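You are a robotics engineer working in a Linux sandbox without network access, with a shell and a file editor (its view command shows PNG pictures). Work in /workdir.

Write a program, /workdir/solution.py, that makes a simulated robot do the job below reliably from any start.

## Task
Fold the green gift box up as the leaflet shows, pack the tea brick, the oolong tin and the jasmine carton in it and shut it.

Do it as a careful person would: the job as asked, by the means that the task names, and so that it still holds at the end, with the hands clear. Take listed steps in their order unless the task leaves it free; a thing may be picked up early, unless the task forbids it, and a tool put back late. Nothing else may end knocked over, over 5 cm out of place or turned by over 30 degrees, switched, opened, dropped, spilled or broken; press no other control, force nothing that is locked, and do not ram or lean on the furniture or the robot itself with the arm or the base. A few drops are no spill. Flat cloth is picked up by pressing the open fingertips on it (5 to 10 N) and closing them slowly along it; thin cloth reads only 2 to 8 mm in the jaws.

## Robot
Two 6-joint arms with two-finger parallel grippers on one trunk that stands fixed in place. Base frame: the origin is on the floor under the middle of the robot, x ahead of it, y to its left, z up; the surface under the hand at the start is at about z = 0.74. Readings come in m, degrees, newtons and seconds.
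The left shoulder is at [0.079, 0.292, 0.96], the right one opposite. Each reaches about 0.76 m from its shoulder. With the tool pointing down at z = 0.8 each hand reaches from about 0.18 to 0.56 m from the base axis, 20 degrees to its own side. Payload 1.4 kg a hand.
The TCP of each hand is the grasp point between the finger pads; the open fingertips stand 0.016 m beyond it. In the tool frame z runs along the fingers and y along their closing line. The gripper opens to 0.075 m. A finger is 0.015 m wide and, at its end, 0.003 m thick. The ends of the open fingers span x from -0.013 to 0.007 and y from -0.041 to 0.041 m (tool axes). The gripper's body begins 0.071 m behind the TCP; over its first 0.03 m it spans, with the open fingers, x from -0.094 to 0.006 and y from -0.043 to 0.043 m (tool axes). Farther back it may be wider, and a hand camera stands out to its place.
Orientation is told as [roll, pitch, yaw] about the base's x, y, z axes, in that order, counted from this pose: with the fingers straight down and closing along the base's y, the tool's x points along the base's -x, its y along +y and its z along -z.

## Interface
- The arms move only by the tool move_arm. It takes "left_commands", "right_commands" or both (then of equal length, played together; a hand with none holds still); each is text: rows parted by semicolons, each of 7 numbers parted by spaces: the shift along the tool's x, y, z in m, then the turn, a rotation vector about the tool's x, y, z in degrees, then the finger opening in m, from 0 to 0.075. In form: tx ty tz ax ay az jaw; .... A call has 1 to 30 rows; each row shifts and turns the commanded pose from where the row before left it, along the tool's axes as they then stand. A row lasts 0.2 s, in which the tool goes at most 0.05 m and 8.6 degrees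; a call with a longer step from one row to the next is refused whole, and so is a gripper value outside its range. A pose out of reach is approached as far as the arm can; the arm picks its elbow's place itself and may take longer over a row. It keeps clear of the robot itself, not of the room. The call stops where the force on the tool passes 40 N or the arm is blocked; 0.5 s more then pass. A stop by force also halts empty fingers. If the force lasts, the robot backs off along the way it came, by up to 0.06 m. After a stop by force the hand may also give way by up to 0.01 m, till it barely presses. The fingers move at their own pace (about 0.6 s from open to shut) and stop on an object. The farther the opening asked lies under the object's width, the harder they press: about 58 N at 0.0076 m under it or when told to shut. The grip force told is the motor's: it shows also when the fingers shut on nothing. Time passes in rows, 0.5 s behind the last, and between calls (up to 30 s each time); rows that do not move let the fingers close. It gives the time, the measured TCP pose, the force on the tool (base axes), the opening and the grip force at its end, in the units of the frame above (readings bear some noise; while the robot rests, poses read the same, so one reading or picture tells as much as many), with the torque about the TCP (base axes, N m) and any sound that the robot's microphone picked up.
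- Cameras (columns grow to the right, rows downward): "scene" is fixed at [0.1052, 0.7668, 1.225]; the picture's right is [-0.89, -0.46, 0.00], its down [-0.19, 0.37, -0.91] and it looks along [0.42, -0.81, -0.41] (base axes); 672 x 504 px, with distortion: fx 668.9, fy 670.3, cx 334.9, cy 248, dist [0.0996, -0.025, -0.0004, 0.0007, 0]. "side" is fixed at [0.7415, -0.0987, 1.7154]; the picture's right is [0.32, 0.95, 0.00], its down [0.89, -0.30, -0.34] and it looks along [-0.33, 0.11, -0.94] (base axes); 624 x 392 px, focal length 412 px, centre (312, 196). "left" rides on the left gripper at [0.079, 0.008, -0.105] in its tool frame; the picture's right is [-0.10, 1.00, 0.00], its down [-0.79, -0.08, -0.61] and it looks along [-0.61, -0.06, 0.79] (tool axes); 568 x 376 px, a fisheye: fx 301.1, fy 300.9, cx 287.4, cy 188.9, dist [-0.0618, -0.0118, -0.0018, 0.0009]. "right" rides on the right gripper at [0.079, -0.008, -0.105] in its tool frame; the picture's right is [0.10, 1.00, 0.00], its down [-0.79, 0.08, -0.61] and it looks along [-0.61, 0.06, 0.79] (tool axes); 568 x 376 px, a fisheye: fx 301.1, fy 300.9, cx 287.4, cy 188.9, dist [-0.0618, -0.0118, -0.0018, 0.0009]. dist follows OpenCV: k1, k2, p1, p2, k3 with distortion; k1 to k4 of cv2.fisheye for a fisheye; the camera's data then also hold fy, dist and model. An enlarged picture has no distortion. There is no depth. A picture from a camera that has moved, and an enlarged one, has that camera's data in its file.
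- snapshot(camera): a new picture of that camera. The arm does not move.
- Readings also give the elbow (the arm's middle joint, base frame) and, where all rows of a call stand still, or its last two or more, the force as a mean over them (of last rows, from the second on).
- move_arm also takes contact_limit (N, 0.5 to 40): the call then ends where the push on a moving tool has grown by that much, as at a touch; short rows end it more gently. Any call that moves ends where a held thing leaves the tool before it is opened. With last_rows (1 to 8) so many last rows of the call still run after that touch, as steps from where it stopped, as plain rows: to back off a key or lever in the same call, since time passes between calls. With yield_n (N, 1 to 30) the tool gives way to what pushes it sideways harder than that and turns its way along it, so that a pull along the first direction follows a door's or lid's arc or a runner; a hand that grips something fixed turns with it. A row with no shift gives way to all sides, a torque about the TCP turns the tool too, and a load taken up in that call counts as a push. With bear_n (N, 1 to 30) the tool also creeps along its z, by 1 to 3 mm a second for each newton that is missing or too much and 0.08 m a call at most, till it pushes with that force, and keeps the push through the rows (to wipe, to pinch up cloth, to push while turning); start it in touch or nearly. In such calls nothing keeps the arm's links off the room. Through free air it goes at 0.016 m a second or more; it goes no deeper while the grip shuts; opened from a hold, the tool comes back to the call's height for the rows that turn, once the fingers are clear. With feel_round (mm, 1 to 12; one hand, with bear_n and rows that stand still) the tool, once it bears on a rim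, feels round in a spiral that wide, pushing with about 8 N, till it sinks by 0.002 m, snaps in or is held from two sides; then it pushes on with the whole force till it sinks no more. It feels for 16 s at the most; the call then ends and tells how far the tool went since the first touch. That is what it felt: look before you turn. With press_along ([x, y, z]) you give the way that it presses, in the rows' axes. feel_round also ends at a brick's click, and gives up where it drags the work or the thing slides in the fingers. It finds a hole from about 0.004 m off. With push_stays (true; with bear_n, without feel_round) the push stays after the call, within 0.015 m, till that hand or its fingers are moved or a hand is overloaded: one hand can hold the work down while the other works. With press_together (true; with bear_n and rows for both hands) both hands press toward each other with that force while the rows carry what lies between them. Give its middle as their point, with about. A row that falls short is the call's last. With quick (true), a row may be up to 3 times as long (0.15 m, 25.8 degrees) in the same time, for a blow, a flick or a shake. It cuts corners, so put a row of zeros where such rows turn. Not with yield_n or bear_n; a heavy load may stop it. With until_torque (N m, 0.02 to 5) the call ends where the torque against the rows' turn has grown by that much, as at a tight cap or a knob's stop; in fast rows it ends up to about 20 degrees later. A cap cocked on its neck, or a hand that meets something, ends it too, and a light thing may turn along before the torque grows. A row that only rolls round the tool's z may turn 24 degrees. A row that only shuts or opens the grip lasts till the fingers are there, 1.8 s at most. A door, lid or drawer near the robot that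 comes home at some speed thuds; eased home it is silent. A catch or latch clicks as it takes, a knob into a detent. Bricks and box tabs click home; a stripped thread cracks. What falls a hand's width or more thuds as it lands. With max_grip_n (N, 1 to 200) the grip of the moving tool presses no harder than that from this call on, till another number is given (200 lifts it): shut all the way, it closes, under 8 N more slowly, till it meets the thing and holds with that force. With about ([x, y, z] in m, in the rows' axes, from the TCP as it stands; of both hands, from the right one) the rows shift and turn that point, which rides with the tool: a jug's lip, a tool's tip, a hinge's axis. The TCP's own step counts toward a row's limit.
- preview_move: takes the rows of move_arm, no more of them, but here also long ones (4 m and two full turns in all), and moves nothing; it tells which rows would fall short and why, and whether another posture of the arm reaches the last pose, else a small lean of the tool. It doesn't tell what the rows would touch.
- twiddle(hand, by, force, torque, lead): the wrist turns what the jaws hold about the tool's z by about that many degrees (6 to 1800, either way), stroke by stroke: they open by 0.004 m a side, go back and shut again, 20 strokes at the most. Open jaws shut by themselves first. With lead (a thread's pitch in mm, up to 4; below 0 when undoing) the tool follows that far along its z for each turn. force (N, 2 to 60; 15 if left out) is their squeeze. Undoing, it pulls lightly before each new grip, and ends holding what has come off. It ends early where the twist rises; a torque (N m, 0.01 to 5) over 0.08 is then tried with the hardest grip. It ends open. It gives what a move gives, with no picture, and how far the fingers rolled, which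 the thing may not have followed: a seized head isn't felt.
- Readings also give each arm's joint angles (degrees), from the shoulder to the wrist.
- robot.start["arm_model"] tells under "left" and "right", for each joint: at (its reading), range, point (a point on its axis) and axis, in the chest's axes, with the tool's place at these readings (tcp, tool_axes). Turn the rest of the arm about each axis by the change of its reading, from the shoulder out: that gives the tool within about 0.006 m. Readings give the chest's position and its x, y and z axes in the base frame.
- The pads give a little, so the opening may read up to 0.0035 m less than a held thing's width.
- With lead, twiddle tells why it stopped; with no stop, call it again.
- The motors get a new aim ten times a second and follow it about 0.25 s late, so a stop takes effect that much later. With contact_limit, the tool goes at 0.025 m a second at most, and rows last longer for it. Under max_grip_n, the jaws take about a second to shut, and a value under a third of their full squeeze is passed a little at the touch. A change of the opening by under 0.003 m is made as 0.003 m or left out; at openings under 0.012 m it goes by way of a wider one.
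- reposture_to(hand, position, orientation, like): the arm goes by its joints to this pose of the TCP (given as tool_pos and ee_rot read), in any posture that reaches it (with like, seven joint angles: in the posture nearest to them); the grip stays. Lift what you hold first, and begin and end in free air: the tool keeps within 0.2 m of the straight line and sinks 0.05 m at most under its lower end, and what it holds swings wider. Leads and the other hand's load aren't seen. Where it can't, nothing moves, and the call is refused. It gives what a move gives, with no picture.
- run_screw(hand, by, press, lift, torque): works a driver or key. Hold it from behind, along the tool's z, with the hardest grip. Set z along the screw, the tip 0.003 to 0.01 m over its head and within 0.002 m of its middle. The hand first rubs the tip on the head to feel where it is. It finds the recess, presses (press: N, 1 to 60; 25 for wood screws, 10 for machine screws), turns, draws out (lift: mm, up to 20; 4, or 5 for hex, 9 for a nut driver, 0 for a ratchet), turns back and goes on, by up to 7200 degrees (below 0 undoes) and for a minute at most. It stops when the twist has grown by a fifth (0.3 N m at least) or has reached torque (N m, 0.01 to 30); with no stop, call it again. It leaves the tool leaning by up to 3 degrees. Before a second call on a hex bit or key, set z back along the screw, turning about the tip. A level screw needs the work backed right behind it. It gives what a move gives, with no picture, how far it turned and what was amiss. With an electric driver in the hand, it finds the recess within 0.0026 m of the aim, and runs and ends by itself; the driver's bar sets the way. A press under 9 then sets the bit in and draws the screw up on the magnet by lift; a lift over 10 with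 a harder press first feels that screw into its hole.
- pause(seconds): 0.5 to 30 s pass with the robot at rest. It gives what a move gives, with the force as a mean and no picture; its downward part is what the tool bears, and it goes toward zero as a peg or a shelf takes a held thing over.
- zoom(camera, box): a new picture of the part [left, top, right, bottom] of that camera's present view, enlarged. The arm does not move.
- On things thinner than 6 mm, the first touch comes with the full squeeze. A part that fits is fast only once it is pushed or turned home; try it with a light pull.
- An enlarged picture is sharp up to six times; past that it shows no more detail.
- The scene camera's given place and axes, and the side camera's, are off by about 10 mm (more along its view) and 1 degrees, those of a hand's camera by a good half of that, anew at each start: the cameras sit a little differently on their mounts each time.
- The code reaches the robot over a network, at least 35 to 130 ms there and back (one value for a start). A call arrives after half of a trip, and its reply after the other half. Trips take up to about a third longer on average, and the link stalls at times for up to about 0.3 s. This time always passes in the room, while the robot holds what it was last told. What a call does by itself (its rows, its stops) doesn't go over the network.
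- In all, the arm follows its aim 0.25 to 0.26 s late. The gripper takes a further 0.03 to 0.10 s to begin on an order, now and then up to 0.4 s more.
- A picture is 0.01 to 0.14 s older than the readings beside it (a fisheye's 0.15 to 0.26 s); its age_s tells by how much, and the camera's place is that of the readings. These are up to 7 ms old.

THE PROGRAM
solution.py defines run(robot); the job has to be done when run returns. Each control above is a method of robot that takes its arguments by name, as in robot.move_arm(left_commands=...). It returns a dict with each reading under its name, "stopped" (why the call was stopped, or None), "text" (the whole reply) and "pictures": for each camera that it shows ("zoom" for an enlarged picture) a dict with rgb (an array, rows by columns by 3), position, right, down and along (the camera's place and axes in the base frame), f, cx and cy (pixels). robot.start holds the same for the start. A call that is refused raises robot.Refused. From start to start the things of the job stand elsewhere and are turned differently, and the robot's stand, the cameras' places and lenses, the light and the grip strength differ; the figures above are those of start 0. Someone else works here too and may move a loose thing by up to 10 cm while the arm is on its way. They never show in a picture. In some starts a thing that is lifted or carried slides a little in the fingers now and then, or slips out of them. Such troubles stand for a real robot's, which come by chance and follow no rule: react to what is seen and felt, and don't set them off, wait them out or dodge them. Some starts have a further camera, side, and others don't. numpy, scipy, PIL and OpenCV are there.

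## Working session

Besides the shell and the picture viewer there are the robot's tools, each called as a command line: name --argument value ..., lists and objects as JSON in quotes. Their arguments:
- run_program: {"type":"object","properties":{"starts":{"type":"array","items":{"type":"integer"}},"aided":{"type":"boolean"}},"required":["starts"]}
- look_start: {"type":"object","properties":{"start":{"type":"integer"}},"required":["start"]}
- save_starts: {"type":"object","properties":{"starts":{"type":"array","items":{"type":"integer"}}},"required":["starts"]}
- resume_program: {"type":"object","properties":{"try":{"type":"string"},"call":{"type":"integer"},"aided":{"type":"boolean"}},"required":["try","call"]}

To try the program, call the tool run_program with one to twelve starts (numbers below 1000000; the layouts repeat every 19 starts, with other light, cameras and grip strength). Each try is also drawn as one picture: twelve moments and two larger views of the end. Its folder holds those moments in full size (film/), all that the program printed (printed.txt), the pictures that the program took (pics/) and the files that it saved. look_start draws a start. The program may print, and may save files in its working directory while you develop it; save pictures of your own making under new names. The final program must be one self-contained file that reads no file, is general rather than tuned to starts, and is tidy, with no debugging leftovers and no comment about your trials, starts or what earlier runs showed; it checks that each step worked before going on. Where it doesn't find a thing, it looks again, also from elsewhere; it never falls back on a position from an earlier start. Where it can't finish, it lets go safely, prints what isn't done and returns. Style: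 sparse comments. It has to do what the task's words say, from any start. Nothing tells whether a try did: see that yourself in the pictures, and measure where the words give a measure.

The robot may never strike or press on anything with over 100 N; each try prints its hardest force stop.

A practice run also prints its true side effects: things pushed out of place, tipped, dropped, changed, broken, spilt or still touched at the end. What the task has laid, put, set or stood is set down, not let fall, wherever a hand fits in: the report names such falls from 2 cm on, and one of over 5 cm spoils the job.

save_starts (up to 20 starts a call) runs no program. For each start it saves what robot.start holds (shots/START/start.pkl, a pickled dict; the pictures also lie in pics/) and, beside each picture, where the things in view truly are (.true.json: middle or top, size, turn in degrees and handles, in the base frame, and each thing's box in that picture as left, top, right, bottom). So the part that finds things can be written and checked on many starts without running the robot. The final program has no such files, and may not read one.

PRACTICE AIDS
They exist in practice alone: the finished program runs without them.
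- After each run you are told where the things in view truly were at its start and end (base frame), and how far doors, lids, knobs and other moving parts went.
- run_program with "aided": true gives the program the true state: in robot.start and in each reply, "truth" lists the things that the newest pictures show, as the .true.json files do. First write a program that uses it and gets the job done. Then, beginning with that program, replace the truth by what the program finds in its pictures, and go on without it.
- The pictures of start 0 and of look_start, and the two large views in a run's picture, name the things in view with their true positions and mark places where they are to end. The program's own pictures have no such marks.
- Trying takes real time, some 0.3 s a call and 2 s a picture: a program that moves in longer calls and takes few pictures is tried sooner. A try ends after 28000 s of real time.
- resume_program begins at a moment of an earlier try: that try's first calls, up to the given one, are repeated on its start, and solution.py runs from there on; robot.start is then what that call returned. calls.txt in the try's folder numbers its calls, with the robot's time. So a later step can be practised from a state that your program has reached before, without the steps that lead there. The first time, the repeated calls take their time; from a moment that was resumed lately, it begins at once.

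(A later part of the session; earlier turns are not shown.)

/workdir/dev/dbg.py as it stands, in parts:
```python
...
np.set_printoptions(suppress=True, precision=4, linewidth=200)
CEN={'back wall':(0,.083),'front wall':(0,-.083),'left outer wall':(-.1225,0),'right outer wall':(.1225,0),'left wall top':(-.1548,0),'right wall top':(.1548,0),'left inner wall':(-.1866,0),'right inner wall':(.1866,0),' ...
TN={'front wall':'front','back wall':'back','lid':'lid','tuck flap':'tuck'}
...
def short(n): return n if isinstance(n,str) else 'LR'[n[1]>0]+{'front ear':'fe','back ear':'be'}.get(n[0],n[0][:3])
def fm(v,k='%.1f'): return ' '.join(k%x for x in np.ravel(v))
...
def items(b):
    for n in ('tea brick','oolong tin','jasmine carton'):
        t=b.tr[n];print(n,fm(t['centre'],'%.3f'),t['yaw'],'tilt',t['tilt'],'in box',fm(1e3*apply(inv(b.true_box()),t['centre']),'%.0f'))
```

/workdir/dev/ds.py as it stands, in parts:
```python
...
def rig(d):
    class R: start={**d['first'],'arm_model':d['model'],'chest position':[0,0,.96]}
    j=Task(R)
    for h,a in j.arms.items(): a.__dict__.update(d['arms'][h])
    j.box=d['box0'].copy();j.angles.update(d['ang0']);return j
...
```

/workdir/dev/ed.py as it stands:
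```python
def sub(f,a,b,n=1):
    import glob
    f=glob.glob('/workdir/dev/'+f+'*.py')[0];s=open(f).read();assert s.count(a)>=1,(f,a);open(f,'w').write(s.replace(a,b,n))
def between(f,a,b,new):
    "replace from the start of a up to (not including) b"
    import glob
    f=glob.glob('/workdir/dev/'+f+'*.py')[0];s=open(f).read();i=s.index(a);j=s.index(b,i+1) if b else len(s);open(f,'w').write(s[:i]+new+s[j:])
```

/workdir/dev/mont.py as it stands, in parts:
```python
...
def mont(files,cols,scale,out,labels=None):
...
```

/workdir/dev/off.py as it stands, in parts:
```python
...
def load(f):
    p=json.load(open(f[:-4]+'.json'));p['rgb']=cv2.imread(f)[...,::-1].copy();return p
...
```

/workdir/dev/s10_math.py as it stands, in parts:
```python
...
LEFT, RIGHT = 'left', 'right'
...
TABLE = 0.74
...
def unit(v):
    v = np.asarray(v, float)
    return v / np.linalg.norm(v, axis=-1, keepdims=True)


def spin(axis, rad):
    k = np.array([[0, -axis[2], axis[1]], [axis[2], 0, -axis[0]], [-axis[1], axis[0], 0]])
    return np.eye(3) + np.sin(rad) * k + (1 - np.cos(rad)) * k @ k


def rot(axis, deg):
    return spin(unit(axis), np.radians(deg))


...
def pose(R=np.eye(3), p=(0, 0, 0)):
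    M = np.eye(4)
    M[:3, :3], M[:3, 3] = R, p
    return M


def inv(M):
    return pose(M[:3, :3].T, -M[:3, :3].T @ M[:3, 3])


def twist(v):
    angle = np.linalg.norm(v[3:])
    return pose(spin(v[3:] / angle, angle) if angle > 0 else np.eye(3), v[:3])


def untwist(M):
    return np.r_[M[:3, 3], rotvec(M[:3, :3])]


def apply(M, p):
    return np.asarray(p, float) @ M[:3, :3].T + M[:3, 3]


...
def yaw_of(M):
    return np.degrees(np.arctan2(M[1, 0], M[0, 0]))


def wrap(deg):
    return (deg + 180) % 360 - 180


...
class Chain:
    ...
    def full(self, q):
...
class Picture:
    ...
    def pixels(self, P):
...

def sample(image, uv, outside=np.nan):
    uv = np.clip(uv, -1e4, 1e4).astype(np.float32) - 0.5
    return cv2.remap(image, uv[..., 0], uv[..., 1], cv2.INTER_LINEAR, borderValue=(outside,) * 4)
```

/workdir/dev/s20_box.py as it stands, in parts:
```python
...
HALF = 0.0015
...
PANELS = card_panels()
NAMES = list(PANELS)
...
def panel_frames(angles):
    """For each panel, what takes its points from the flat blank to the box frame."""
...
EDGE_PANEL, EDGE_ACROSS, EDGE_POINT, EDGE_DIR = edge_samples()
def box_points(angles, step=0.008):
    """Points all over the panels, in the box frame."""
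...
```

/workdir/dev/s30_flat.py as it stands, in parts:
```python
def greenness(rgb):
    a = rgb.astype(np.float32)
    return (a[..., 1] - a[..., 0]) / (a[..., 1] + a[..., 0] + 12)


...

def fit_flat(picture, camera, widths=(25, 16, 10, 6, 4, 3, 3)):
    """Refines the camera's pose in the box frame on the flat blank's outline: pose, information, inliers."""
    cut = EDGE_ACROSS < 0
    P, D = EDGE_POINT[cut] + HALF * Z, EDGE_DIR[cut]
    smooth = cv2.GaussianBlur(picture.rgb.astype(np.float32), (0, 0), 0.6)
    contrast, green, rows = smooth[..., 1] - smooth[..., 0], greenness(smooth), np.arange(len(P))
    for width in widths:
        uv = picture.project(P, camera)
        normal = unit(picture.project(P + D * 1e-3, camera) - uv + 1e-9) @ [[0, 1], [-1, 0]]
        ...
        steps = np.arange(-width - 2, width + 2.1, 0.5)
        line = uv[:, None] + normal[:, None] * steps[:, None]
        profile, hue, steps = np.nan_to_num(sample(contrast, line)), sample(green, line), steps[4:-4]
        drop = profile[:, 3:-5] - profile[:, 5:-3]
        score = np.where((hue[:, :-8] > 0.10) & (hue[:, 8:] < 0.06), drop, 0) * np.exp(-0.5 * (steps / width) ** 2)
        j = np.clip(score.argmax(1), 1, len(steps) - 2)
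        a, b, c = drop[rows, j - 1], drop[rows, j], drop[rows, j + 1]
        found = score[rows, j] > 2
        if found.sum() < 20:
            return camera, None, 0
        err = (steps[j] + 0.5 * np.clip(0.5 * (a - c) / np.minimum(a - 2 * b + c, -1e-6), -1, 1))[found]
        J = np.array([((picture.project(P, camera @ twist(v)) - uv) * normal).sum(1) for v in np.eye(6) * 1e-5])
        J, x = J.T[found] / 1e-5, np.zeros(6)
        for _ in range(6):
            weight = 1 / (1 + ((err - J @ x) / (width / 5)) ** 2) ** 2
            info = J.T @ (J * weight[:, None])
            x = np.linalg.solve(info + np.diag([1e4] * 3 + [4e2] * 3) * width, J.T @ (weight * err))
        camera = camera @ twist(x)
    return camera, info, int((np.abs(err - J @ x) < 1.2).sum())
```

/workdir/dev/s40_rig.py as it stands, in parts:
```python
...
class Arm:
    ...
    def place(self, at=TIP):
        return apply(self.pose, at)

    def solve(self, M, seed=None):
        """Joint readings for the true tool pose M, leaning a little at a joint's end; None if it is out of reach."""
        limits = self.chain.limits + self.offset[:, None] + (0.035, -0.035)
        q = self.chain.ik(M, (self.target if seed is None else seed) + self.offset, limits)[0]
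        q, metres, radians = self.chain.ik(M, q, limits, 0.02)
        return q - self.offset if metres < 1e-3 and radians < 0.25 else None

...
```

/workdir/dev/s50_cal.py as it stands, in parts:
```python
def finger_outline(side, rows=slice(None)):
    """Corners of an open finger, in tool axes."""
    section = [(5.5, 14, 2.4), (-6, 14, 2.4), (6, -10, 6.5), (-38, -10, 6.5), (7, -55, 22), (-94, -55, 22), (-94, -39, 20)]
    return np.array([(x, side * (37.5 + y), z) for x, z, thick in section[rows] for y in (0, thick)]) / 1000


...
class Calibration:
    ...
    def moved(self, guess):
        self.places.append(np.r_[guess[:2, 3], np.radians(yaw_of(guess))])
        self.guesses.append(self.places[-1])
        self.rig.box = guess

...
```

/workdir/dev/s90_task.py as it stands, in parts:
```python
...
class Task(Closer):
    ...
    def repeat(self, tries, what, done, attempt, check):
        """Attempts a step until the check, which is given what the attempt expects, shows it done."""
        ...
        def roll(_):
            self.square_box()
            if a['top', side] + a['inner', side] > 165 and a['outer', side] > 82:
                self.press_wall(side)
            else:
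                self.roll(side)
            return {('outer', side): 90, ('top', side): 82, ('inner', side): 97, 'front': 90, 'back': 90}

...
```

View /workdir/view/a.png

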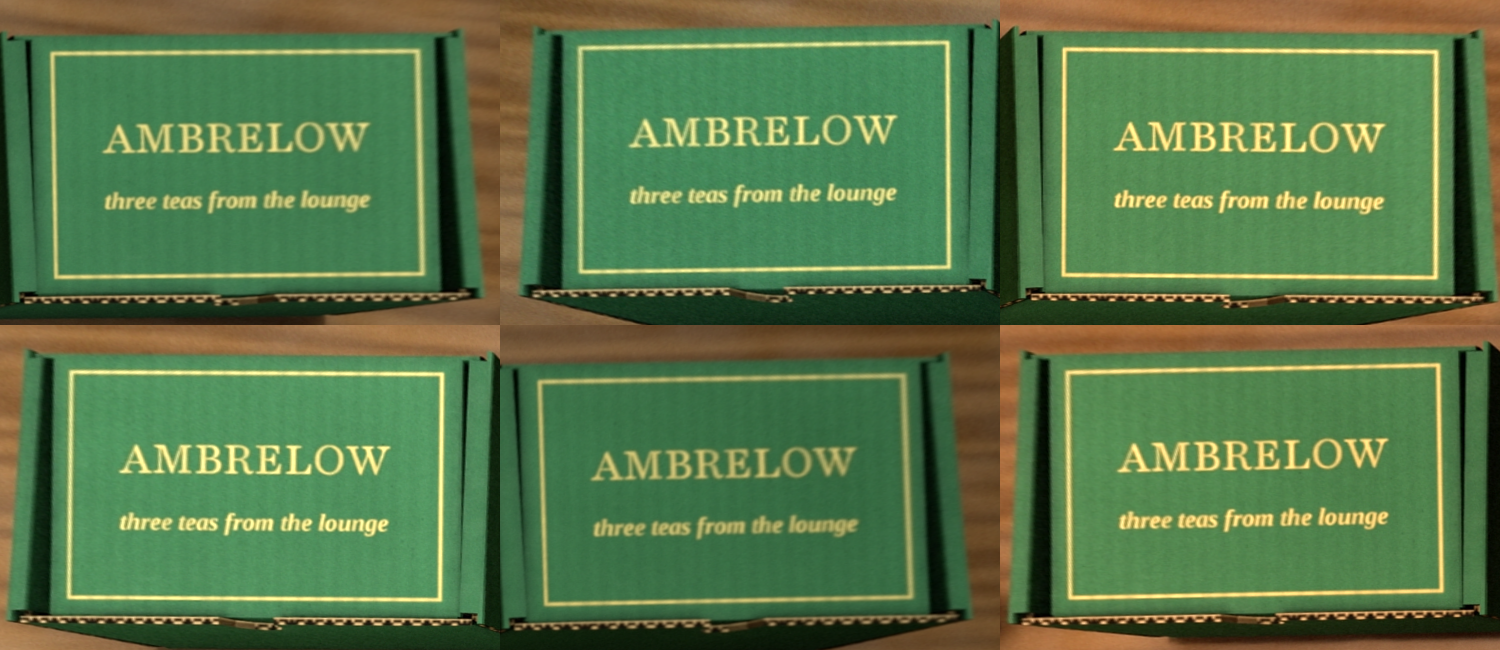

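```bash
cd /workdir/dev; cat > s35_view.py <<'E'
WOOD = np.array([125., 88., 58.])
TABLE_GRID = np.stack(np.meshgrid(np.arange(0.3, 0.6, 0.01), np.arange(-0.45, 0.45, 0.01), [TABLE]), -1)[:, :, 0]


class View:
    """A picture from a known camera pose, tinted so that the table's wood has its usual colour."""

    def __init__(self, picture, camera, hand=None):
        self.picture, self.camera = picture, camera
        rgb = cv2.GaussianBlur(picture.rgb.astype(np.float32), (0, 0), 0.4 + picture.f[0] / 1200)
        wood = np.nan_to_num(sample(rgb, picture.project(TABLE_GRID, camera))).reshape(-1, 3)
        wood = wood[(wood[:, 0] > 1.1 * wood[:, 1]) & (wood.sum(1) > 50)]
        self.rgb = rgb * (WOOD / np.median(wood, 0)).astype(np.float32) if len(wood) > 20 else rgb
        self.free = np.ones(rgb.shape[:2], np.float32)
        for side in (-1, 1) if hand is not None else ():
            hull = cv2.convexHull(picture.project(apply(hand, finger_outline(side)), camera).astype(np.int32))
            cv2.fillConvexPoly(self.free, hull, 0)
            cv2.polylines(self.free, [hull], True, 0, int(picture.f[0] / 40))

    def project(self, P):
        return self.picture.project(P, self.camera)

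    def green(self):
        """How green each pixel is, from 0 to 1; the same with thin lines closed; and that with holes filled."""
        green = np.clip((greenness(self.rgb) - 0.02) / 0.08, 0, 1)
        size = int(self.picture.f[0] / 130) * 2 + 1
        closed = cv2.morphologyEx(green, cv2.MORPH_CLOSE, cv2.getStructuringElement(cv2.MORPH_ELLIPSE, (size, size)))
        outlines = cv2.findContours((closed > 0.5).astype(np.uint8), cv2.RETR_EXTERNAL, cv2.CHAIN_APPROX_SIMPLE)[0]
        return green, closed, cv2.drawContours(np.zeros_like(closed), outlines, -1, 1, -1)


def slab(name):
    """A panel's outline on both faces, its sides' outward normals and which of them are cut edges."""
    a = PANELS[name][3].astype(float)
    normals = unit(np.roll(a, -1, 0) - a) @ [[0, -1], [1, 0]]
    beyond = (a + np.roll(a, -1, 0)) / 2 + 5e-4 * normals
    cut = [all(cv2.pointPolygonTest(outline, tuple(p), False) < 0 for *_, outline in PANELS.values()) for p in beyond]
    return np.array([np.c_[a, np.full(len(a), z)] for z in (0, 2 * HALF)]), normals, np.array(cut)


SLABS = {name: slab(name) for name in NAMES}
GOLD = np.array([[(x * (74.2 + w), 164.1 + y * (45.1 + w), 0) for x, y in ((1, 1), (-1, 1), (-1, -1), (1, -1))] for w in (1, -1)]) / 1000
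RANGES = {'front': (-3, 125), 'back': (-3, 125), 'lid': (-30, 94), 'tuck': (-5, 120), 'front ear': (-45, 120), 'back ear': (-45, 120),
          'outer': (-2, 95), 'top': (-2, 100), 'inner': (-2, 110), 'wing': (-15, 125)}


def model_edges():
    """Points on the outlines of both faces and of the lid's gold frame: panel, place, direction, outward normal."""
    panel, point, direction = [EDGE_PANEL] * 2, [EDGE_POINT - HALF * Z, EDGE_POINT + HALF * Z], [EDGE_DIR] * 2
    normal = [np.cross(EDGE_DIR, Z)] * 2
    for a, b in zip(GOLD.reshape(-1, 3), np.roll(GOLD, -1, 1).reshape(-1, 3)):
        panel.append(np.full(30, NAMES.index('lid')))
        point.append(np.linspace(a, b, 32)[1:-1])
        direction.append(np.tile(unit(b - a), (30, 1)))
        normal.append(np.zeros((30, 3)))
    return [np.concatenate(part) for part in (panel, point, direction, normal)]


MODEL_EDGES = model_edges()


def hanging_on(name):
    """The panel and all that turn with it."""
    return [name] + [panel for child in NAMES if PANELS[child][0] == name for panel in hanging_on(child)]


def render(picture, eye, angles, scale=1., names=NAMES, under=None):
    """Inverse depth and label of each pixel of a pinhole picture: 0, or twice the panel's number, plus 1 where it is not green."""
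    size = np.array([int(picture.w * scale), int(picture.h * scale)])
    depth, label = (a.copy() for a in under) if under else (np.zeros(size[::-1], np.float32), np.zeros(size[::-1], np.uint8))
    f, c, frames = picture.f * scale, picture.c * scale - 0.5, panel_frames(angles)
    for name in names:
        (faces, normals, cut), M, code = SLABS[name], eye @ frames[name], 2 * NAMES.index(name) + 2
        P, origin = apply(M, faces), -M[:3, 3] @ M[:3, :3]
        uv, near = P[..., :2] / np.maximum(P[..., 2:], 0.02) * f + c, int(origin[2] > HALF)
        low, high = np.maximum(uv.min((0, 1)), 0).astype(int), np.minimum(uv.max((0, 1)) + 2, size).astype(int)
        if (high <= low).any():
            continue
        patch, corners = np.zeros((high - low)[::-1], np.uint8), np.round((uv - low) * 16).astype(np.int32)
        cv2.fillPoly(patch, [corners[near]], code, shift=4)
        for k in np.flatnonzero(((origin[:2] - faces[0, :, :2]) * normals).sum(1) > 0):
            cv2.fillConvexPoly(patch, corners[[0, 1, 1, 0], [k, k, k + 1 - len(cut), k + 1 - len(cut)]], code + int(cut[k]), shift=4)
        if name == 'lid' and not near:
            cv2.fillPoly(patch, np.round((picture.pixels(apply(M, GOLD)) * scale - 0.5 - low) * 16).astype(np.int32), code + 1, shift=4)
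        plane = (M[:3, 2] / (M[:3, 2] @ P[near, 0] + 1e-9)).astype(np.float32)
        u, v = (((np.arange(low[k], high[k]) - c[k]) / f[k]).astype(np.float32) for k in (0, 1))
        nearness = np.clip(plane[0] * u + (plane[1] * v + plane[2])[:, None], 1 / P[..., 2].max(), 1 / P[..., 2].min())
        part = np.s_[low[1]:high[1], low[0]:high[0]]
        seen = (patch > 0) & (nearness > depth[part])
        np.copyto(depth[part], nearness, where=seen)
        np.copyto(label[part], patch, where=seen)
    return depth, label


def search_pose(views, box, angles):
    """Where the box, folded like this, lies best within the green of all the views."""
    cell, reach, half = 0.006, 24, 72
    steps = np.arange(-half, half + 1) * cell
    points = box_points(angles, 0.018)
    grid = np.stack(np.meshgrid(steps, steps, np.arange(0, points[:, 2].max() + cell, cell), indexing='ij'), -1) + box[:3, 3]
    volume = sum(sample((2 * view.green()[2] - 1) * view.free, view.project(grid.reshape(len(steps), -1, 3)), 0) for view in views)
    volume, best = volume.reshape(grid.shape[:3]) / len(views), (-9,)
    shifts = steps[half - reach:half + reach + 1]
    for turn in range(-180, 180, 4):
        R = rot(Z, turn) @ box[:3, :3]
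        cells = np.maximum(np.round(points @ R.T / cell).astype(int) + (half - reach, half - reach, 0), 0)
        score = np.mean([volume[i:i + len(shifts), j:j + len(shifts), k] for i, j, k in cells], 0)
        score = score - 0.4 * np.hypot(shifts[:, None], shifts) - min(abs(turn) * 0.002, 0.05)
        i, j = np.unravel_index(score.argmax(), score.shape)
        if score[i, j] > best[0]:
            best = score[i, j], pose(R, box[:3, 3] + (shifts[i], shifts[j], 0))
    return best[1]


class BoxFit:
    """Fits the box's place and its creases' angles to enlarged pictures."""
    SCALE = 0.5

    def __init__(self, views, box, angles):
        self.views, self.box, self.angles = views, box, dict(angles)
        self.cameras = [view.camera for view in views]
        self.maps = []
        for view in views:
            green, closed, solid = view.green()
            lines = 4 * cv2.GaussianBlur(closed - green, (0, 0), 2.) - closed
            self.maps.append([cv2.resize(a * view.free, None, fx=self.SCALE, fy=self.SCALE, interpolation=cv2.INTER_AREA)
                              for a in (2 * solid - 1, lines)])

    def draw(self, angles, names=NAMES, under=(None, None), scale=SCALE):
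        return [render(view.picture, inv(camera) @ self.box, angles, scale, names, layers)
                for view, camera, layers in zip(self.views, self.cameras, under)]

    def score(self, drawings):
        """The green that the card covers and the lines that its cut edges lie on, in square millimetres."""
        return sum((cv2.sumElems(cv2.copyTo(solid, label))[0] + cv2.sumElems(cv2.copyTo(lines, label & 1))[0])
                   * (430 / self.SCALE / view.picture.f[0]) ** 2 for (_, label), (solid, lines), view in zip(drawings, self.maps, self.views))

    def scan(self, name):
        """Tries a crease's whole range; it stays as it is unless the pictures speak against that."""
        moving = hanging_on(name)
        rest = self.draw(self.angles, [other for other in NAMES if other not in moving])
        rate = lambda angle: self.score(self.draw({**self.angles, name: angle}, moving, rest))
        options = np.arange(*RANGES[name if name in RANGES else name[0]], 3.)
        best = max(options, key=rate)
        if rate(best) > rate(self.angles[name]) + 100:
            self.angles[name] = float(best)

    def misfit(self):
        """How many square millimetres of the outline's inside the pictures and the model disagree on."""
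        area = 0
        for (_, label), (solid, _), view in zip(self.draw(self.angles), self.maps, self.views):
            parts = cv2.connectedComponents((solid > 0).astype(np.uint8))[1]
            own = np.isin(parts, parts[(label > 0) & (parts > 0)])
            wrong = np.where(label > 0, solid < -0.5, own).astype(np.uint8)
            area += cv2.morphologyEx(wrong, cv2.MORPH_OPEN, np.ones((3, 3))).sum() * (430 / self.SCALE / view.picture.f[0]) ** 2
        return area

    def unpack(self, x):
        box = pose(spin(Z, x[2]) @ self.box[:3, :3], self.box[:3, 3] + (*x[:2], 0))
        angles = {name: self.angles[name] + np.degrees(turn) for name, turn in zip(NAMES, [0, *x[3:]])}
        return box, angles, [camera @ twist(v) for camera, v in zip(self.cameras, x[len(NAMES) + 2:].reshape(-1, 6))]

    def edge_pixels(self, x, chosen, shift=0.):
        box, angles, cameras = self.unpack(x)
        frames, (panel, point, direction, _) = box @ np.array([*map(panel_frames(angles).get, NAMES)]), MODEL_EDGES
        return [view.picture.project(np.einsum('nij,nj->ni', frames[panel[k], :3, :3], point[k] + shift * direction[k]) + frames[panel[k], :3, 3], camera)
                for view, camera, k in zip(self.views, cameras, chosen)]

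    def match_edges(self, x, width):
        """For each view: which model edges part green from not green, their normals, and how far off they are seen."""
        panel, point, _, outward = MODEL_EDGES
        box, angles, cameras = self.unpack(x)
        frames, everything, matches = panel_frames(angles), [slice(None)] * len(self.views), []
        for view, camera, uv, ahead in zip(self.views, cameras, self.edge_pixels(x, everything), self.edge_pixels(x, everything, 1e-3)):
            label = render(view.picture, inv(camera) @ box, angles)[1].astype(np.float32)
            sight = np.array([apply(inv(box @ frames[name]), camera[:3, 3]) for name in NAMES])[panel] - point
            facing = (sight[:, 2] * (point[:, 2] - HALF) > 0) | ((sight * outward).sum(1) > 0)
            normal = unit(ahead - uv + 1e-9) @ [[0, 1], [-1, 0]]
            spots = uv[:, None] + normal[:, None] * np.array([-1.7, 1.7])[:, None]
            sides = sample(label, spots, 0, cv2.INTER_NEAREST).astype(int)
            green, clear = (sides > 0) & (sides % 2 == 0), sample(view.free, spots, 0).min(1) > 0.9
            k = np.flatnonzero(facing & clear & (green[:, 0] != green[:, 1]) & (sides // 2 - 1 == panel[:, None]).any(1))
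            normal = normal[k] * np.where(green[k, :1], 1, -1)
            found, offset = find_edges(view.rgb, uv[k], normal, width)
            matches.append((k[found], normal[found], offset[found]))
        return zip(*matches)

    def refine(self, widths, place=(0.02, 0.2), creases=0.1, cameras=(0.0005, 0.002)):
        """Draws the model's edges onto those in the pictures; the arguments tell how freely each part may move."""
        firm = np.r_[place[0], place, [creases] * (len(NAMES) - 1), np.tile(np.repeat(cameras, 3), len(self.views))] ** -2.
        x = np.zeros(len(firm))
        for width in widths:
            chosen, normals, offsets = self.match_edges(x, width)
            across = lambda x: (np.concatenate(self.edge_pixels(x, chosen)) * np.concatenate(normals)).sum(1)
            here, err, step = across(x), np.concatenate(offsets), np.zeros(len(x))
            J = np.array([across(x + d) - here for d in np.eye(len(x)) * 1e-6]).T / 1e-6
            for scale in (2, 3, 4, 4, 4, 4):
                weight = 0.3 / (1 + ((err - J @ step) * scale / width) ** 2) ** 2
                step = np.linalg.solve(J.T @ (J * weight[:, None]) + np.diag(firm), J.T @ (weight * err) - firm * x)
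            x = x + step
        self.box, self.angles, self.cameras = self.unpack(x)
        self.rms = np.sqrt(np.median((err - J @ step) ** 2)), len(err)


E
python3 - <<'E'
from ed import *
sub('s10',"""def sample(image, uv, outside=np.nan):
    uv = np.clip(uv, -1e4, 1e4).astype(np.float32) - 0.5
    return cv2.remap(image, uv[..., 0], uv[..., 1], cv2.INTER_LINEAR, borderValue=(outside,) * 4)""","""def sample(image, uv, outside=np.nan, method=cv2.INTER_LINEAR):
    uv = np.clip(uv, -1e4, 1e4).astype(np.float32) - 0.5
    return cv2.remap(image, uv[..., 0], uv[..., 1], method, borderValue=(outside,) * 4)""")
between('s30','def fit_flat(','        if found.sum() < 20','''def find_edges(rgb, uv, normal, width):
    """Where green ends along each normal: whether it does within the width, and how many pixels off."""
    if not len(uv):
        return np.zeros(0, bool), np.zeros(0)
    steps, rows = np.arange(-width - 2, width + 2.1, 0.5), np.arange(len(uv))
    colours = sample(rgb, uv[:, None] + normal[:, None] * steps[:, None])
    profile, hue, steps = np.nan_to_num(colours[..., 1] - colours[..., 0]), greenness(colours), steps[4:-4]
    drop = profile[:, 3:-5] - profile[:, 5:-3]
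    score = np.where((hue[:, :-8] > 0.06) & (hue[:, 8:] < 0.06), drop, 0) * np.exp(-0.5 * (steps / width) ** 2)
    j = np.clip(score.argmax(1), 1, len(steps) - 2)
    a, b, c = drop[rows, j - 1], drop[rows, j], drop[rows, j + 1]
    return score[rows, j] > 2, steps[j] + 0.5 * np.clip(0.5 * (a - c) / np.minimum(a - 2 * b + c, -1e-6), -1, 1)


def fit_flat(picture, camera, widths=(25, 16, 10, 6, 4, 3, 3)):
    """Refines the camera's pose in the box frame on the flat blank's outline: pose, information, inliers."""
    cut = EDGE_ACROSS < 0
    P, D = EDGE_POINT[cut] + HALF * Z, EDGE_DIR[cut]
    smooth = cv2.GaussianBlur(picture.rgb.astype(np.float32), (0, 0), 0.6)
    for width in widths:
        uv = picture.project(P, camera)
        normal = unit(picture.project(P + D * 1e-3, camera) - uv + 1e-9) @ [[0, 1], [-1, 0]]
        normal *= np.sign(((picture.project(P + np.cross(D, Z) * 1e-3, camera) - uv) * normal).sum(1))[:, None]
        found, offset = find_edges(smooth, uv, normal, width)
''')
between('s30','        err = (steps[j]','        J = np','        err = offset[found]\n')
E
cat > t35.py <<'E'
from ds import *
import time
D=pickle.load(open('looks.pkl','rb'))
def views(d,j,kind='zoom'):
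    out=[]
    for h in (LEFT,RIGHT):
        p,cam=view(j,h,d[kind][h]);out.append(View(p,cam,j.arms[h].pose))
    return out
def overlay(F):
    o=[]
    for v,(dep,lab) in zip(F.views,F.draw(F.angles,scale=1.)):
        im=np.clip(v.rgb[...,::-1]*1.3,0,255).astype(np.uint8)*(.6+.4*v.free[...,None]);e=(lab!=np.roll(lab,1,0))|(lab!=np.roll(lab,1,1));im[e]=(255,0,255);o.append(im.astype(np.uint8))
    return o
if __name__=='__main__':
  for run in sys.argv[1:]:
    for d in [d for d in D if d['run']==run][::2]:
        j=rig(d);t=time.time();F=BoxFit(views(d,j),d['box'],d['ang']);c0=F.cameras
        F.refine((20,12,8,5,3,3),(1e-5,1e-5),.01,(.01,.03))
        print(d['n'],*['| '+fm(untwist(inv(a)@b)[:3]*1e3)+' : '+fm(np.degrees(untwist(inv(a)@b)[3:]),'%.2f')+' = '+fm(1e3*(apply(a@inv(b),d['box'][:3,3])-d['box'][:3,3])) for a,b in zip(c0,F.cameras)],'rms %.2f %d'%F.rms,'mis %.0f'%F.misfit(),'%.1fs'%(time.time()-t))
    mont(overlay(F),2,1,'/workdir/view/a.png')
E
python3 t35.py 076_start0 076_start4
```

```text
126 | -1.7 -1.5 0.4 : -0.10 -0.64 0.35 = 0.3 4.9 -2.9 | 2.5 -5.3 -1.0 : -0.40 0.20 0.19 = 2.2 -4.3 -1.7 rms 0.24 1079 mis 0 0.4s
157 | -4.2 -2.5 0.8 : -0.17 -0.35 0.53 = 0.3 5.1 -2.2 | -3.1 -5.4 -1.0 : -0.65 0.61 0.54 = 0.3 -3.2 -1.0 rms 0.25 925 mis 3007 0.5s
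199 | -2.7 -0.9 0.0 : -0.05 -0.53 0.50 = 0.4 4.2 -3.0 | -1.6 -4.0 -1.9 : -0.52 0.38 0.51 = 0.7 -2.0 -1.8 rms 0.33 1190 mis 289 0.5s
229 | -0.8 -0.6 0.2 : 0.12 -0.74 0.40 = 1.4 4.5 -2.7 | -1.1 -5.9 -1.1 : -0.61 0.43 0.50 = 1.1 -3.6 -1.0 rms 0.39 1086 mis 1722 0.5s
267 | -1.4 -1.2 0.2 : -0.10 -0.69 0.45 = 0.1 4.4 -2.7 | 2.0 -7.1 -2.0 : -0.60 0.24 0.13 = 2.7 -4.0 -1.3 rms 0.36 1553 mis 1496 0.5s
315 | 0.3 -3.6 0.7 : -0.29 -0.93 0.50 = 0.1 5.3 -1.5 | -1.5 -7.0 -1.5 : -0.59 0.61 0.15 = 2.3 -3.8 -0.5 rms 0.41 1508 mis 2830 0.5s
389 | -1.5 1.4 -0.7 : 0.17 -0.64 0.22 = 1.0 3.5 -4.3 | 1.1 -3.8 -3.2 : -0.29 0.21 0.48 = 3.4 -2.5 -2.9 rms 0.33 1029 mis 1063 0.5s
415 | -0.7 1.9 -1.6 : 0.02 -0.49 0.08 = -0.1 1.6 -4.4 | 1.0 -3.7 -3.2 : -0.31 0.20 0.50 = 3.1 -2.4 -2.9 rms 0.34 1008 mis 1035 0.6s
455 | -3.1 0.2 -1.7 : 0.06 -0.33 0.14 = 1.2 3.0 -4.0 | 1.3 -2.3 -3.1 : -0.28 0.09 0.49 = 1.6 -1.2 -3.8 rms 0.35 755 mis 6165 0.5s
486 | -2.1 -0.4 -2.5 : -0.30 -0.16 -0.25 = 0.0 1.7 -4.3 | -0.6 -1.1 -2.2 : 0.08 0.43 0.22 = 3.1 -1.8 -2.4 rms 0.34 991 mis 1271 0.5s
532 | 1.8 2.4 -1.3 : 0.17 -0.85 -0.04 = 0.5 2.2 -4.4 | -1.3 -3.4 -3.0 : -0.20 0.44 0.69 = 3.5 -2.5 -2.7 rms 0.37 1071 mis 734 0.5s
586 | -1.6 3.1 -1.3 : 0.25 -0.44 0.27 = 0.4 1.4 -4.4 | 5.0 -5.3 -3.0 : -0.43 -0.31 0.47 = 3.5 -2.9 -2.5 rms 0.36 1152 mis 71 0.5s
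116 | -1.7 1.7 3.0 : 0.53 -1.36 0.83 = 0.2 7.9 -3.7 | 3.6 -8.5 -3.3 : -1.02 -0.51 0.48 = 1.6 -1.6 -0.4 rms 0.22 990 mis 4407 0.4s
147 | -4.1 0.6 2.6 : 0.41 -0.97 0.92 = 0.5 7.3 -3.3 | -1.3 -5.1 -6.4 : -0.92 -0.11 0.71 = 1.2 2.0 -2.5 rms 0.27 875 mis 4252 0.5s
189 | -3.7 1.9 2.7 : 0.44 -1.10 0.82 = -0.3 7.6 -4.4 | -1.0 -5.7 -3.2 : -1.03 -0.25 0.62 = -1.0 0.7 -0.1 rms 0.39 1001 mis 475 0.5s
219 | -2.0 -1.4 0.9 : -0.00 -1.00 0.41 = 0.5 7.0 -3.6 | -0.3 -2.9 -2.9 : -0.47 0.04 0.22 = 0.7 0.3 -1.2 rms 0.40 961 mis 3492 0.3s
255 | -3.7 0.3 1.6 : 0.38 -1.02 0.74 = 1.6 7.6 -4.3 | 1.7 -6.0 -2.6 : -0.69 -0.19 0.34 = 1.6 -1.2 -0.5 rms 0.36 1504 mis 3968 0.4s
303 | -2.3 -1.3 1.8 : 0.14 -1.20 0.86 = 0.7 7.8 -3.4 | 0.1 -7.8 -2.5 : -0.90 -0.01 0.27 = 1.3 -1.4 0.4 rms 0.35 1285 mis 4566 0.5s
361 | -0.2 5.0 2.7 : 0.90 -1.53 0.63 = 1.3 7.6 -5.1 | 3.5 -7.8 -4.9 : -1.12 -0.59 0.43 = 1.4 0.6 -1.4 rms 0.43 1300 mis 1877 0.5s
415 | -1.7 3.9 0.8 : 0.65 -1.07 0.51 = 1.4 5.5 -5.3 | 2.3 -5.2 -4.7 : -0.71 -0.36 0.65 = 2.5 -0.0 -2.3 rms 0.37 955 mis 4952 0.5s
453 | -2.1 4.3 1.1 : 0.82 -1.24 0.67 = 2.4 6.3 -5.8 | 2.7 -6.5 -5.2 : -0.87 -0.53 0.73 = 2.7 0.2 -1.9 rms 0.34 993 mis 11968 0.4s
499 | -0.8 5.0 1.1 : 0.73 -1.28 0.48 = 1.0 5.8 -5.9 | -1.3 -4.8 -5.3 : -0.71 0.01 0.75 = 2.3 0.8 -2.2 rms 0.42 1021 mis 1284 0.5s
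534 | -1.9 4.3 0.1 : 0.61 -0.81 0.19 = 1.5 4.3 -5.5 | 0.7 -4.2 -4.1 : -0.52 -0.14 0.65 = 2.6 -0.3 -2.0 rms 0.43 1179 mis 11103 0.5s
```

View /workdir/view/a.png

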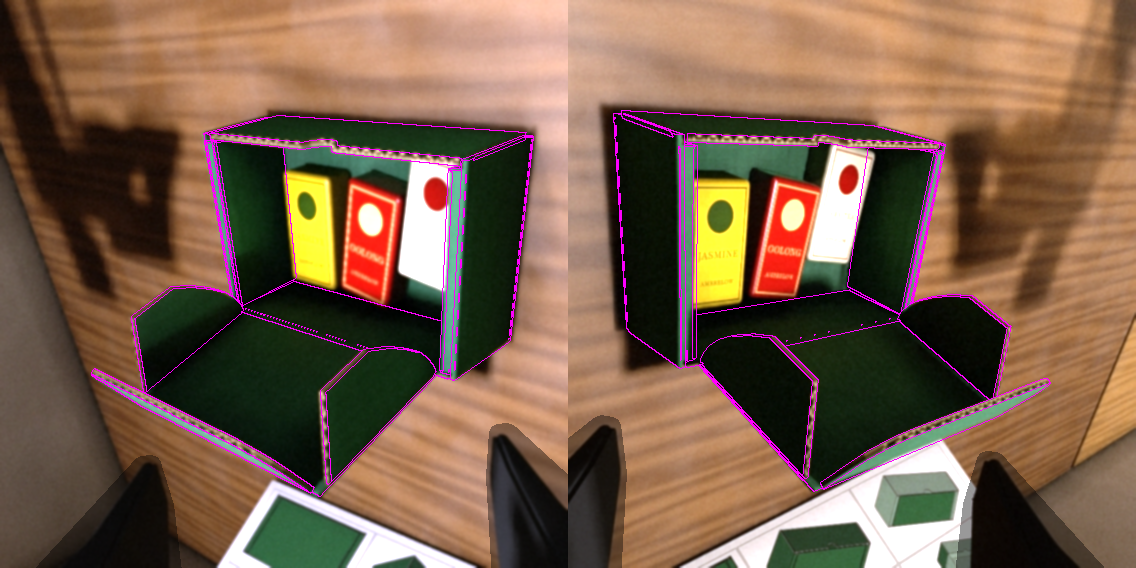

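```bash
cd /workdir/dev; cat > t36.py <<'E'
from t35 import *
g=lambda r,n:[d for d in D if d['run']==r and d['n']>=n][0]
ims=[]
for a in (('076_start4',534),('076_start0',315),('076_start4',116)):
    d=g(*a);j=rig(d);F=BoxFit(views(d,j),d['box'],d['ang']);F.refine((20,12,8,5,3,3),(1e-5,1e-5),.01,(.01,.03))
    for v,(dep,lab) in zip(F.views,F.draw(F.angles,scale=1.)):
        gr,cl,so=v.green();ims.append((np.dstack([so*.6,gr,(lab>0)*.8])*255*(.5+.5*v.free[...,None])).astype(np.uint8))
        k=(lab>0)&(lab%2==0)&(cv2.erode((lab>0).astype(np.uint8),np.ones((9,9)))>0);px=v.rgb[k];px=px[px[:,0]<60];o=np.argsort(px.sum(1));print(a,*[fm(px[o[int(len(o)*q):int(len(o)*(q+.03))]].mean(0))+' sd %.1f |'%(px[o[int(len(o)*q):int(len(o)*(q+.03))]]@(-1,1,0)).std() for q in (0,.05,.15,.5,.9)])
        px=v.rgb[cv2.dilate((lab>0).astype(np.uint8),np.ones((9,9)))+(v.free<1)==0];o=np.argsort(px.sum(1));print('    bg',*[fm(px[o[int(len(o)*q):int(len(o)*(q+.003))]].mean(0))+' |' for q in (0,.005,.02,.5,.9)])
mont(ims[::2]+ims[1::2],3,.8,'/workdir/view/a.png')
E
python3 t36.py
```

```text
('076_start4', 534) 1.7 2.9 1.4 sd 1.4 | 4.0 7.8 3.6 sd 2.5 | 6.5 14.2 6.1 sd 3.7 | 12.3 27.0 11.3 sd 3.5 | 23.5 43.4 20.3 sd 11.8 |
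    bg 16.8 8.5 4.3 | 18.7 9.4 4.9 | 20.8 10.6 5.6 | 121.1 85.1 58.5 | 167.3 130.8 115.1 |
('076_start4', 534) 1.9 2.7 1.1 sd 1.3 | 4.3 6.7 2.1 sd 2.0 | 5.9 9.5 2.9 sd 2.3 | 10.2 15.9 5.9 sd 6.1 | 27.2 40.2 18.4 sd 9.6 |
    bg 12.3 6.1 3.0 | 29.0 16.1 8.2 | 49.2 28.8 15.3 | 136.0 100.9 74.9 | 166.3 128.1 100.6 |
('076_start0', 315) 8.2 15.6 7.8 sd 7.3 | 10.6 27.4 11.1 sd 7.7 | 12.6 36.1 15.4 sd 3.5 | 44.2 87.2 61.7 sd 3.1 | 51.3 97.1 72.3 sd 2.6 |
    bg 5.7 4.9 2.4 | 10.3 8.6 5.4 | 19.3 12.5 6.1 | 133.5 96.8 71.0 | 180.1 151.4 143.8 |
('076_start0', 315) 6.1 18.8 6.6 sd 5.9 | 8.2 26.5 10.2 sd 2.8 | 16.2 40.7 20.8 sd 3.4 | 42.0 79.7 50.9 sd 3.3 | 49.5 89.2 60.1 sd 2.6 |
    bg 8.2 5.3 2.4 | 13.7 7.5 3.2 | 18.4 10.1 4.6 | 128.3 97.0 68.4 | 171.4 138.1 113.7 |
('076_start4', 116) 7.2 19.7 9.6 sd 1.0 | 8.1 21.6 10.8 sd 1.3 | 9.4 23.6 12.4 sd 1.3 | 22.8 48.0 30.6 sd 11.7 | 52.7 103.9 82.9 sd 3.3 |
    bg 12.3 6.0 2.5 | 16.3 7.9 3.7 | 19.3 9.7 5.0 | 127.0 89.6 59.4 | 188.5 153.9 146.2 |
('076_start4', 116) 1.4 3.5 0.7 sd 1.0 | 3.0 5.6 2.2 sd 1.1 | 8.8 17.2 6.9 sd 2.2 | 14.9 27.8 12.9 sd 1.9 | 52.8 88.7 60.2 sd 1.7 |
    bg 7.3 2.9 1.2 | 12.2 5.3 2.1 | 17.9 7.2 2.3 | 129.0 97.6 72.6 | 160.5 132.8 115.6 |
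```

View /workdir/view/a.png

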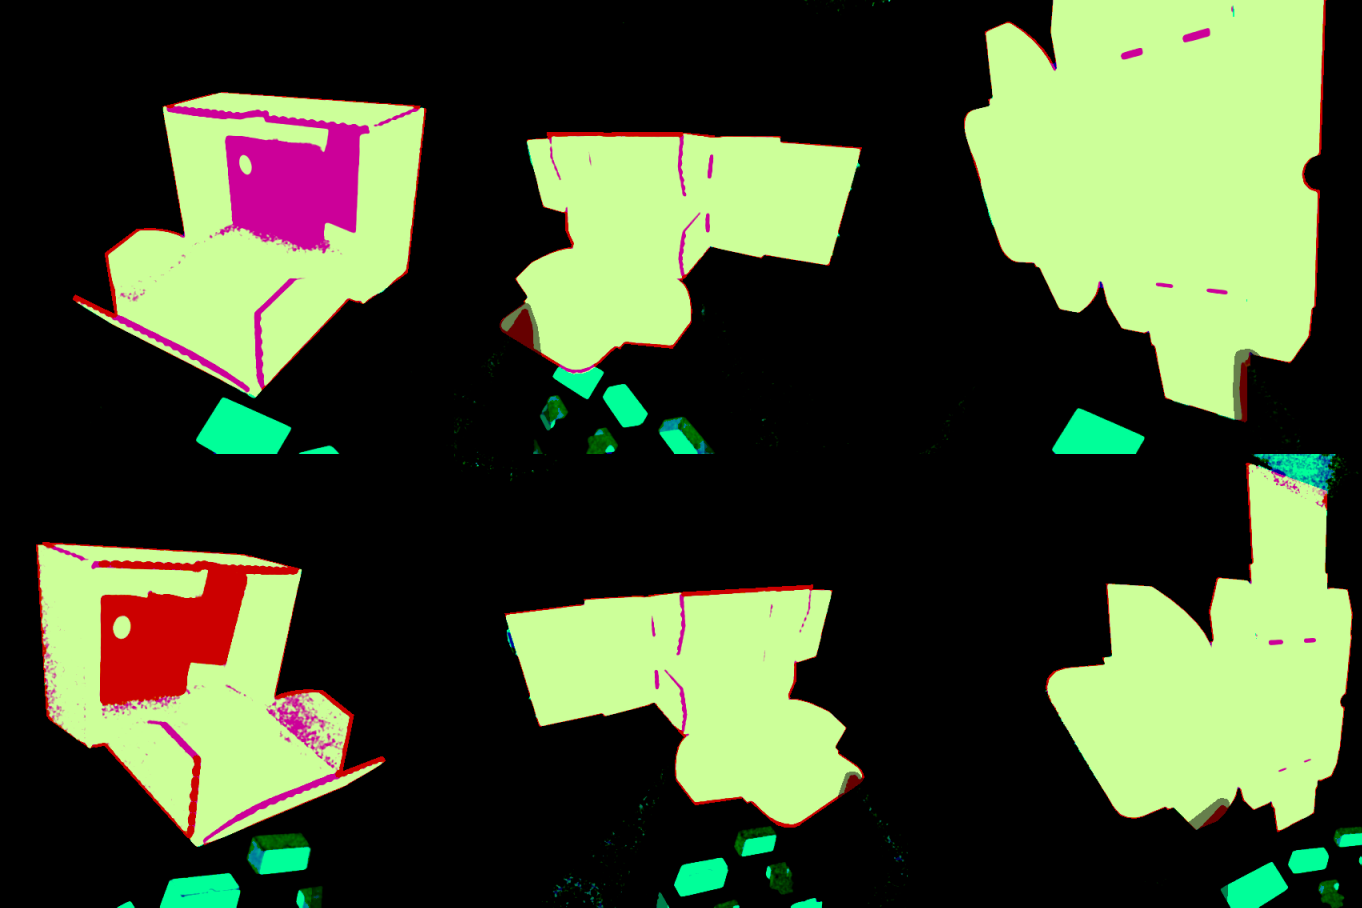

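```bash
cd /workdir/dev; python3 - <<'E'
from ed import *
sub('s30',"return (a[..., 1] - a[..., 0]) / (a[..., 1] + a[..., 0] + 12)","return (a[..., 1] - a[..., 0] + 0.6) / (a[..., 1] + a[..., 0] + 12)")
between('s35','    def green(self)','def slab(','''    def green(self):
        """How green each pixel is, from 0 to 1, and the same with thin lines closed."""
        green = np.clip((greenness(self.rgb) - 0.02) / 0.08, 0, 1)
        size = int(self.picture.f[0] / 130) * 2 + 1
        return green, cv2.morphologyEx(green, cv2.MORPH_CLOSE, cv2.getStructuringElement(cv2.MORPH_ELLIPSE, (size, size)))


''')
sub('s35','view.green()[2]','view.green()[1]')
sub('s35','green, closed, solid = view.green()','green, closed = view.green()')
sub('s35','(2 * solid - 1, lines)','(2 * closed - 1, lines)')
between('s35','    def misfit(self)','    def unpack(','')
sub('s35',"matches.append((k[found], normal[found], offset[found]))","matches.append((k[found], normal[found], offset[found], len(k)))")
sub('s35',"chosen, normals, offsets = self","chosen, normals, offsets, counts = self")
between('s35',"        self.rms =",None,'''        self.agreement = (np.abs(err - J @ step) < 1.5).sum() / max(sum(counts), 200)

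    def solve(self, changed):
        """The whole fit; `changed` names the creases that have most likely moved."""
        self.refine((12, 7, 4), creases=0.004)
        for name in changed * (1 + (len(changed) > 1)):
            self.scan(name)
        self.refine((10, 6, 3))
        for _ in range(3):
            before = dict(self.angles)
            for name in NAMES[1:]:
                self.scan(name)
            if self.angles == before:
                break
            self.refine((8, 5, 3))
        self.refine((3,))
        self.merit = self.score(self.draw(self.angles))
        return self


''')
E
cat > t37.py <<'E'
from t35 import *
import multiprocessing as mp
cv2.setNumThreads(1)
def sight(run):
    d=[d for d in D if d['run']==run][0];j=rig(d);F=BoxFit(views(d,j),d['box'],{});F.angles=dict.fromkeys(NAMES,0.);c0=F.cameras
    F.refine((20,12,8,5,3,3),(1e-5,1e-5),.01,(.01,.03));return [inv(a)@b for a,b in zip(c0,F.cameras)]
def cviews(d,j,kind,S):
    out=[]
    for h,s in zip((LEFT,RIGHT),S):
        p,cam=view(j,h,d[kind][h]);out.append(View(p,cam@s,j.arms[h].pose))
    return out
def look(d,prev,S,blind=False):
    j=rig(d);wide=cviews(d,j,'snap',S);close=cviews(d,j,'zoom',S);before=prev;exp={} if blind else d['expect'] or {}
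    hoped={**before,**exp};starts=[hoped,before,{n:(before[n]+hoped[n])/2 for n in NAMES}] if exp else [before];fits=[]
    for a in starts:
        fits.append(BoxFit(close,search_pose(wide,j.box,a),a).solve([n for n in NAMES if n in exp]))
        if fits[-1].agreement>0.8: break
    return max(fits,key=lambda f:f.merit),len(fits)
def work(run):
    R=[d for d in D if d['run']==run];S=sight(run);prev=dict.fromkeys(NAMES,0.);out=[]
    for d in R:
        t=time.process_time();F,k=look(d,prev,S,BLIND);e=apply(inv(d['box']),F.box[:3,3])*1e3;prev=F.angles
        out.append(dict(run=run,n=d['n'],e=(e[0],e[1],wrap(yaw_of(F.box)-yaw_of(d['box']))),ang=F.angles,true=d['ang'],agree=F.agreement,k=k,t=time.process_time()-t,box=F.box))
    return out
def report(O,lim=4):
    for o in O:
        bad={n:(o['ang'][n],o['true'][n]) for n in NAMES if abs(o['ang'][n]-o['true'][n])>lim}
        if bad or max(map(abs,o['e'][:2]))>2.5 or abs(o['e'][2])>1.2 or o['agree']<.8: print(o['run'][:3]+o['run'][9:],o['n'],fm(o['e']),'ag %.2f k%d %.0fs'%(o['agree'],o['k'],o['t']),*['%s %.0f/%.0f'%(short(n),*v) for n,v in bad.items()])
    E=np.array([o['e'] for o in O]);print('n',len(O),'mean',E.mean(0),'sd',E.std(0),'time %.1f'%np.mean([o['t'] for o in O]),'agree',np.percentile([o['agree'] for o in O],[0,5,25,50,90]))
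    print(*['%s %.1f~%.1f'%(short(n),np.median(x),1.48*np.median(np.abs(x-np.median(x)))) for n in NAMES[1:] for x in [np.array([o['ang'][n]-o['true'][n] for o in O if abs(o['true'][n])>3])] if len(x)])
BLIND='blind' in sys.argv
if __name__=='__main__':
    runs=[r for r in sys.argv[1:] if r!='blind'] or sorted({d['run'] for d in D})
    with mp.Pool(2) as p: O=sum(p.map(work,runs,1),[])
    pickle.dump(O,open('fits.pkl','wb'));report(O)
E
export OMP_NUM_THREADS=1 OPENBLAS_NUM_THREADS=1; time python3 t37.py 076_start0 076_start4
```

```text
0760 126 0.0 0.0 0.0 ag 0.73 k3 18s
0760 141 0.2 -0.1 -0.1 ag 0.73 k3 19s
0760 157 -0.1 -1.5 -0.0 ag 0.66 k3 19s Rwin -7/0
0760 184 0.3 -1.3 -0.1 ag 0.83 k1 7s Linn 6/-0
0760 199 0.4 -0.5 -0.0 ag 0.80 k1 3s Linn 8/-0
0760 214 0.6 -0.1 -0.6 ag 0.74 k3 17s Linn 7/-0
0760 229 -0.2 2.9 0.2 ag 0.74 k3 17s Linn 8/-0
0760 255 -0.7 -1.1 0.4 ag 0.79 k3 18s Linn 7/-0
0760 555 0.2 1.0 -0.6 ag 0.80 k1 3s Ltop 86/81
0760 586 0.8 1.5 0.4 ag 0.94 k3 16s tuck 95/88 Ltop 86/82
0764 116 -0.1 0.1 0.0 ag 0.73 k3 19s
0764 131 0.5 0.1 -0.2 ag 0.72 k3 18s
0764 147 -0.3 -1.0 -0.2 ag 0.64 k3 19s Linn 4/-0
0764 174 0.1 -0.4 -0.3 ag 0.85 k1 5s Lfe 5/0 Linn 6/-0
0764 189 1.1 -0.5 -0.3 ag 0.82 k1 5s Linn 7/-0
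0764 204 0.2 0.7 -0.8 ag 0.77 k3 20s Linn 7/-0
0764 219 0.4 0.5 -0.9 ag 0.79 k2 13s Linn 7/-0
0764 243 1.4 -0.4 -0.3 ag 0.80 k3 20s Linn 6/-0
0764 255 0.0 10.5 -0.4 ag 0.63 k1 7s front 79/88 back 81/72 lid -10/-1 Lbe -5/-12 Rbe -6/-12 Ltop -5/-0
0764 279 -0.5 -1.3 -0.4 ag 0.87 k1 6s Lfe 7/-12
0764 351 0.3 0.3 0.1 ag 0.85 k1 7s Rtop 82/77 Rinn 96/102
0764 361 -0.2 -0.3 0.1 ag 0.87 k1 8s Rtop 81/89 Rinn 96/90
0764 398 0.1 0.7 -0.2 ag 0.90 k1 6s Rtop 80/89 Rinn 96/90
0764 415 0.1 0.9 -0.2 ag 0.87 k1 3s Rtop 80/89 Rinn 96/90
0764 434 -0.1 1.0 -0.2 ag 0.87 k1 3s Rtop 80/89 Rinn 95/90
0764 453 -0.2 1.0 0.0 ag 0.87 k1 3s Rtop 80/89 Rinn 95/90
0764 477 -0.6 0.9 0.1 ag 0.85 k1 2s Rtop 80/89 Linn 94/99 Rinn 95/90
0764 499 -0.1 0.1 -0.2 ag 0.86 k1 3s Rtop 80/89 Linn 93/98 Rinn 95/90
0764 511 0.5 0.2 -0.7 ag 0.84 k1 3s Rtop 80/89 Linn 93/98 Rinn 95/90
0764 534 0.6 1.7 -0.4 ag 0.83 k1 3s Rtop 80/89 Linn 92/98
0764 565 0.6 0.8 -0.2 ag 0.91 k3 17s Rtop 79/89 Linn 92/98
n 45 mean [ 0.0303  0.5681 -0.1027] sd [0.5741 1.7829 0.3116] time 8.5 agree [0.634  0.6681 0.7944 0.854  0.9063]
front -0.2~0.1 back -0.2~0.7 lid -0.8~0.2 tuck 0.8~0.8 Lfe 2.1~0.6 Rfe 0.7~1.6 Lbe 1.3~0.5 Rbe 0.5~1.2 Lout 2.3~0.3 Rout 1.6~0.3 Ltop 1.7~0.9 Rtop 0.8~4.4 Linn -1.5~0.7 Rinn -1.7~2.2 Lwin 1.6~0.4 Rwin 1.7~0.6
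real	3m24.863s
user	6m18.282s
sys	0m4.145s
```

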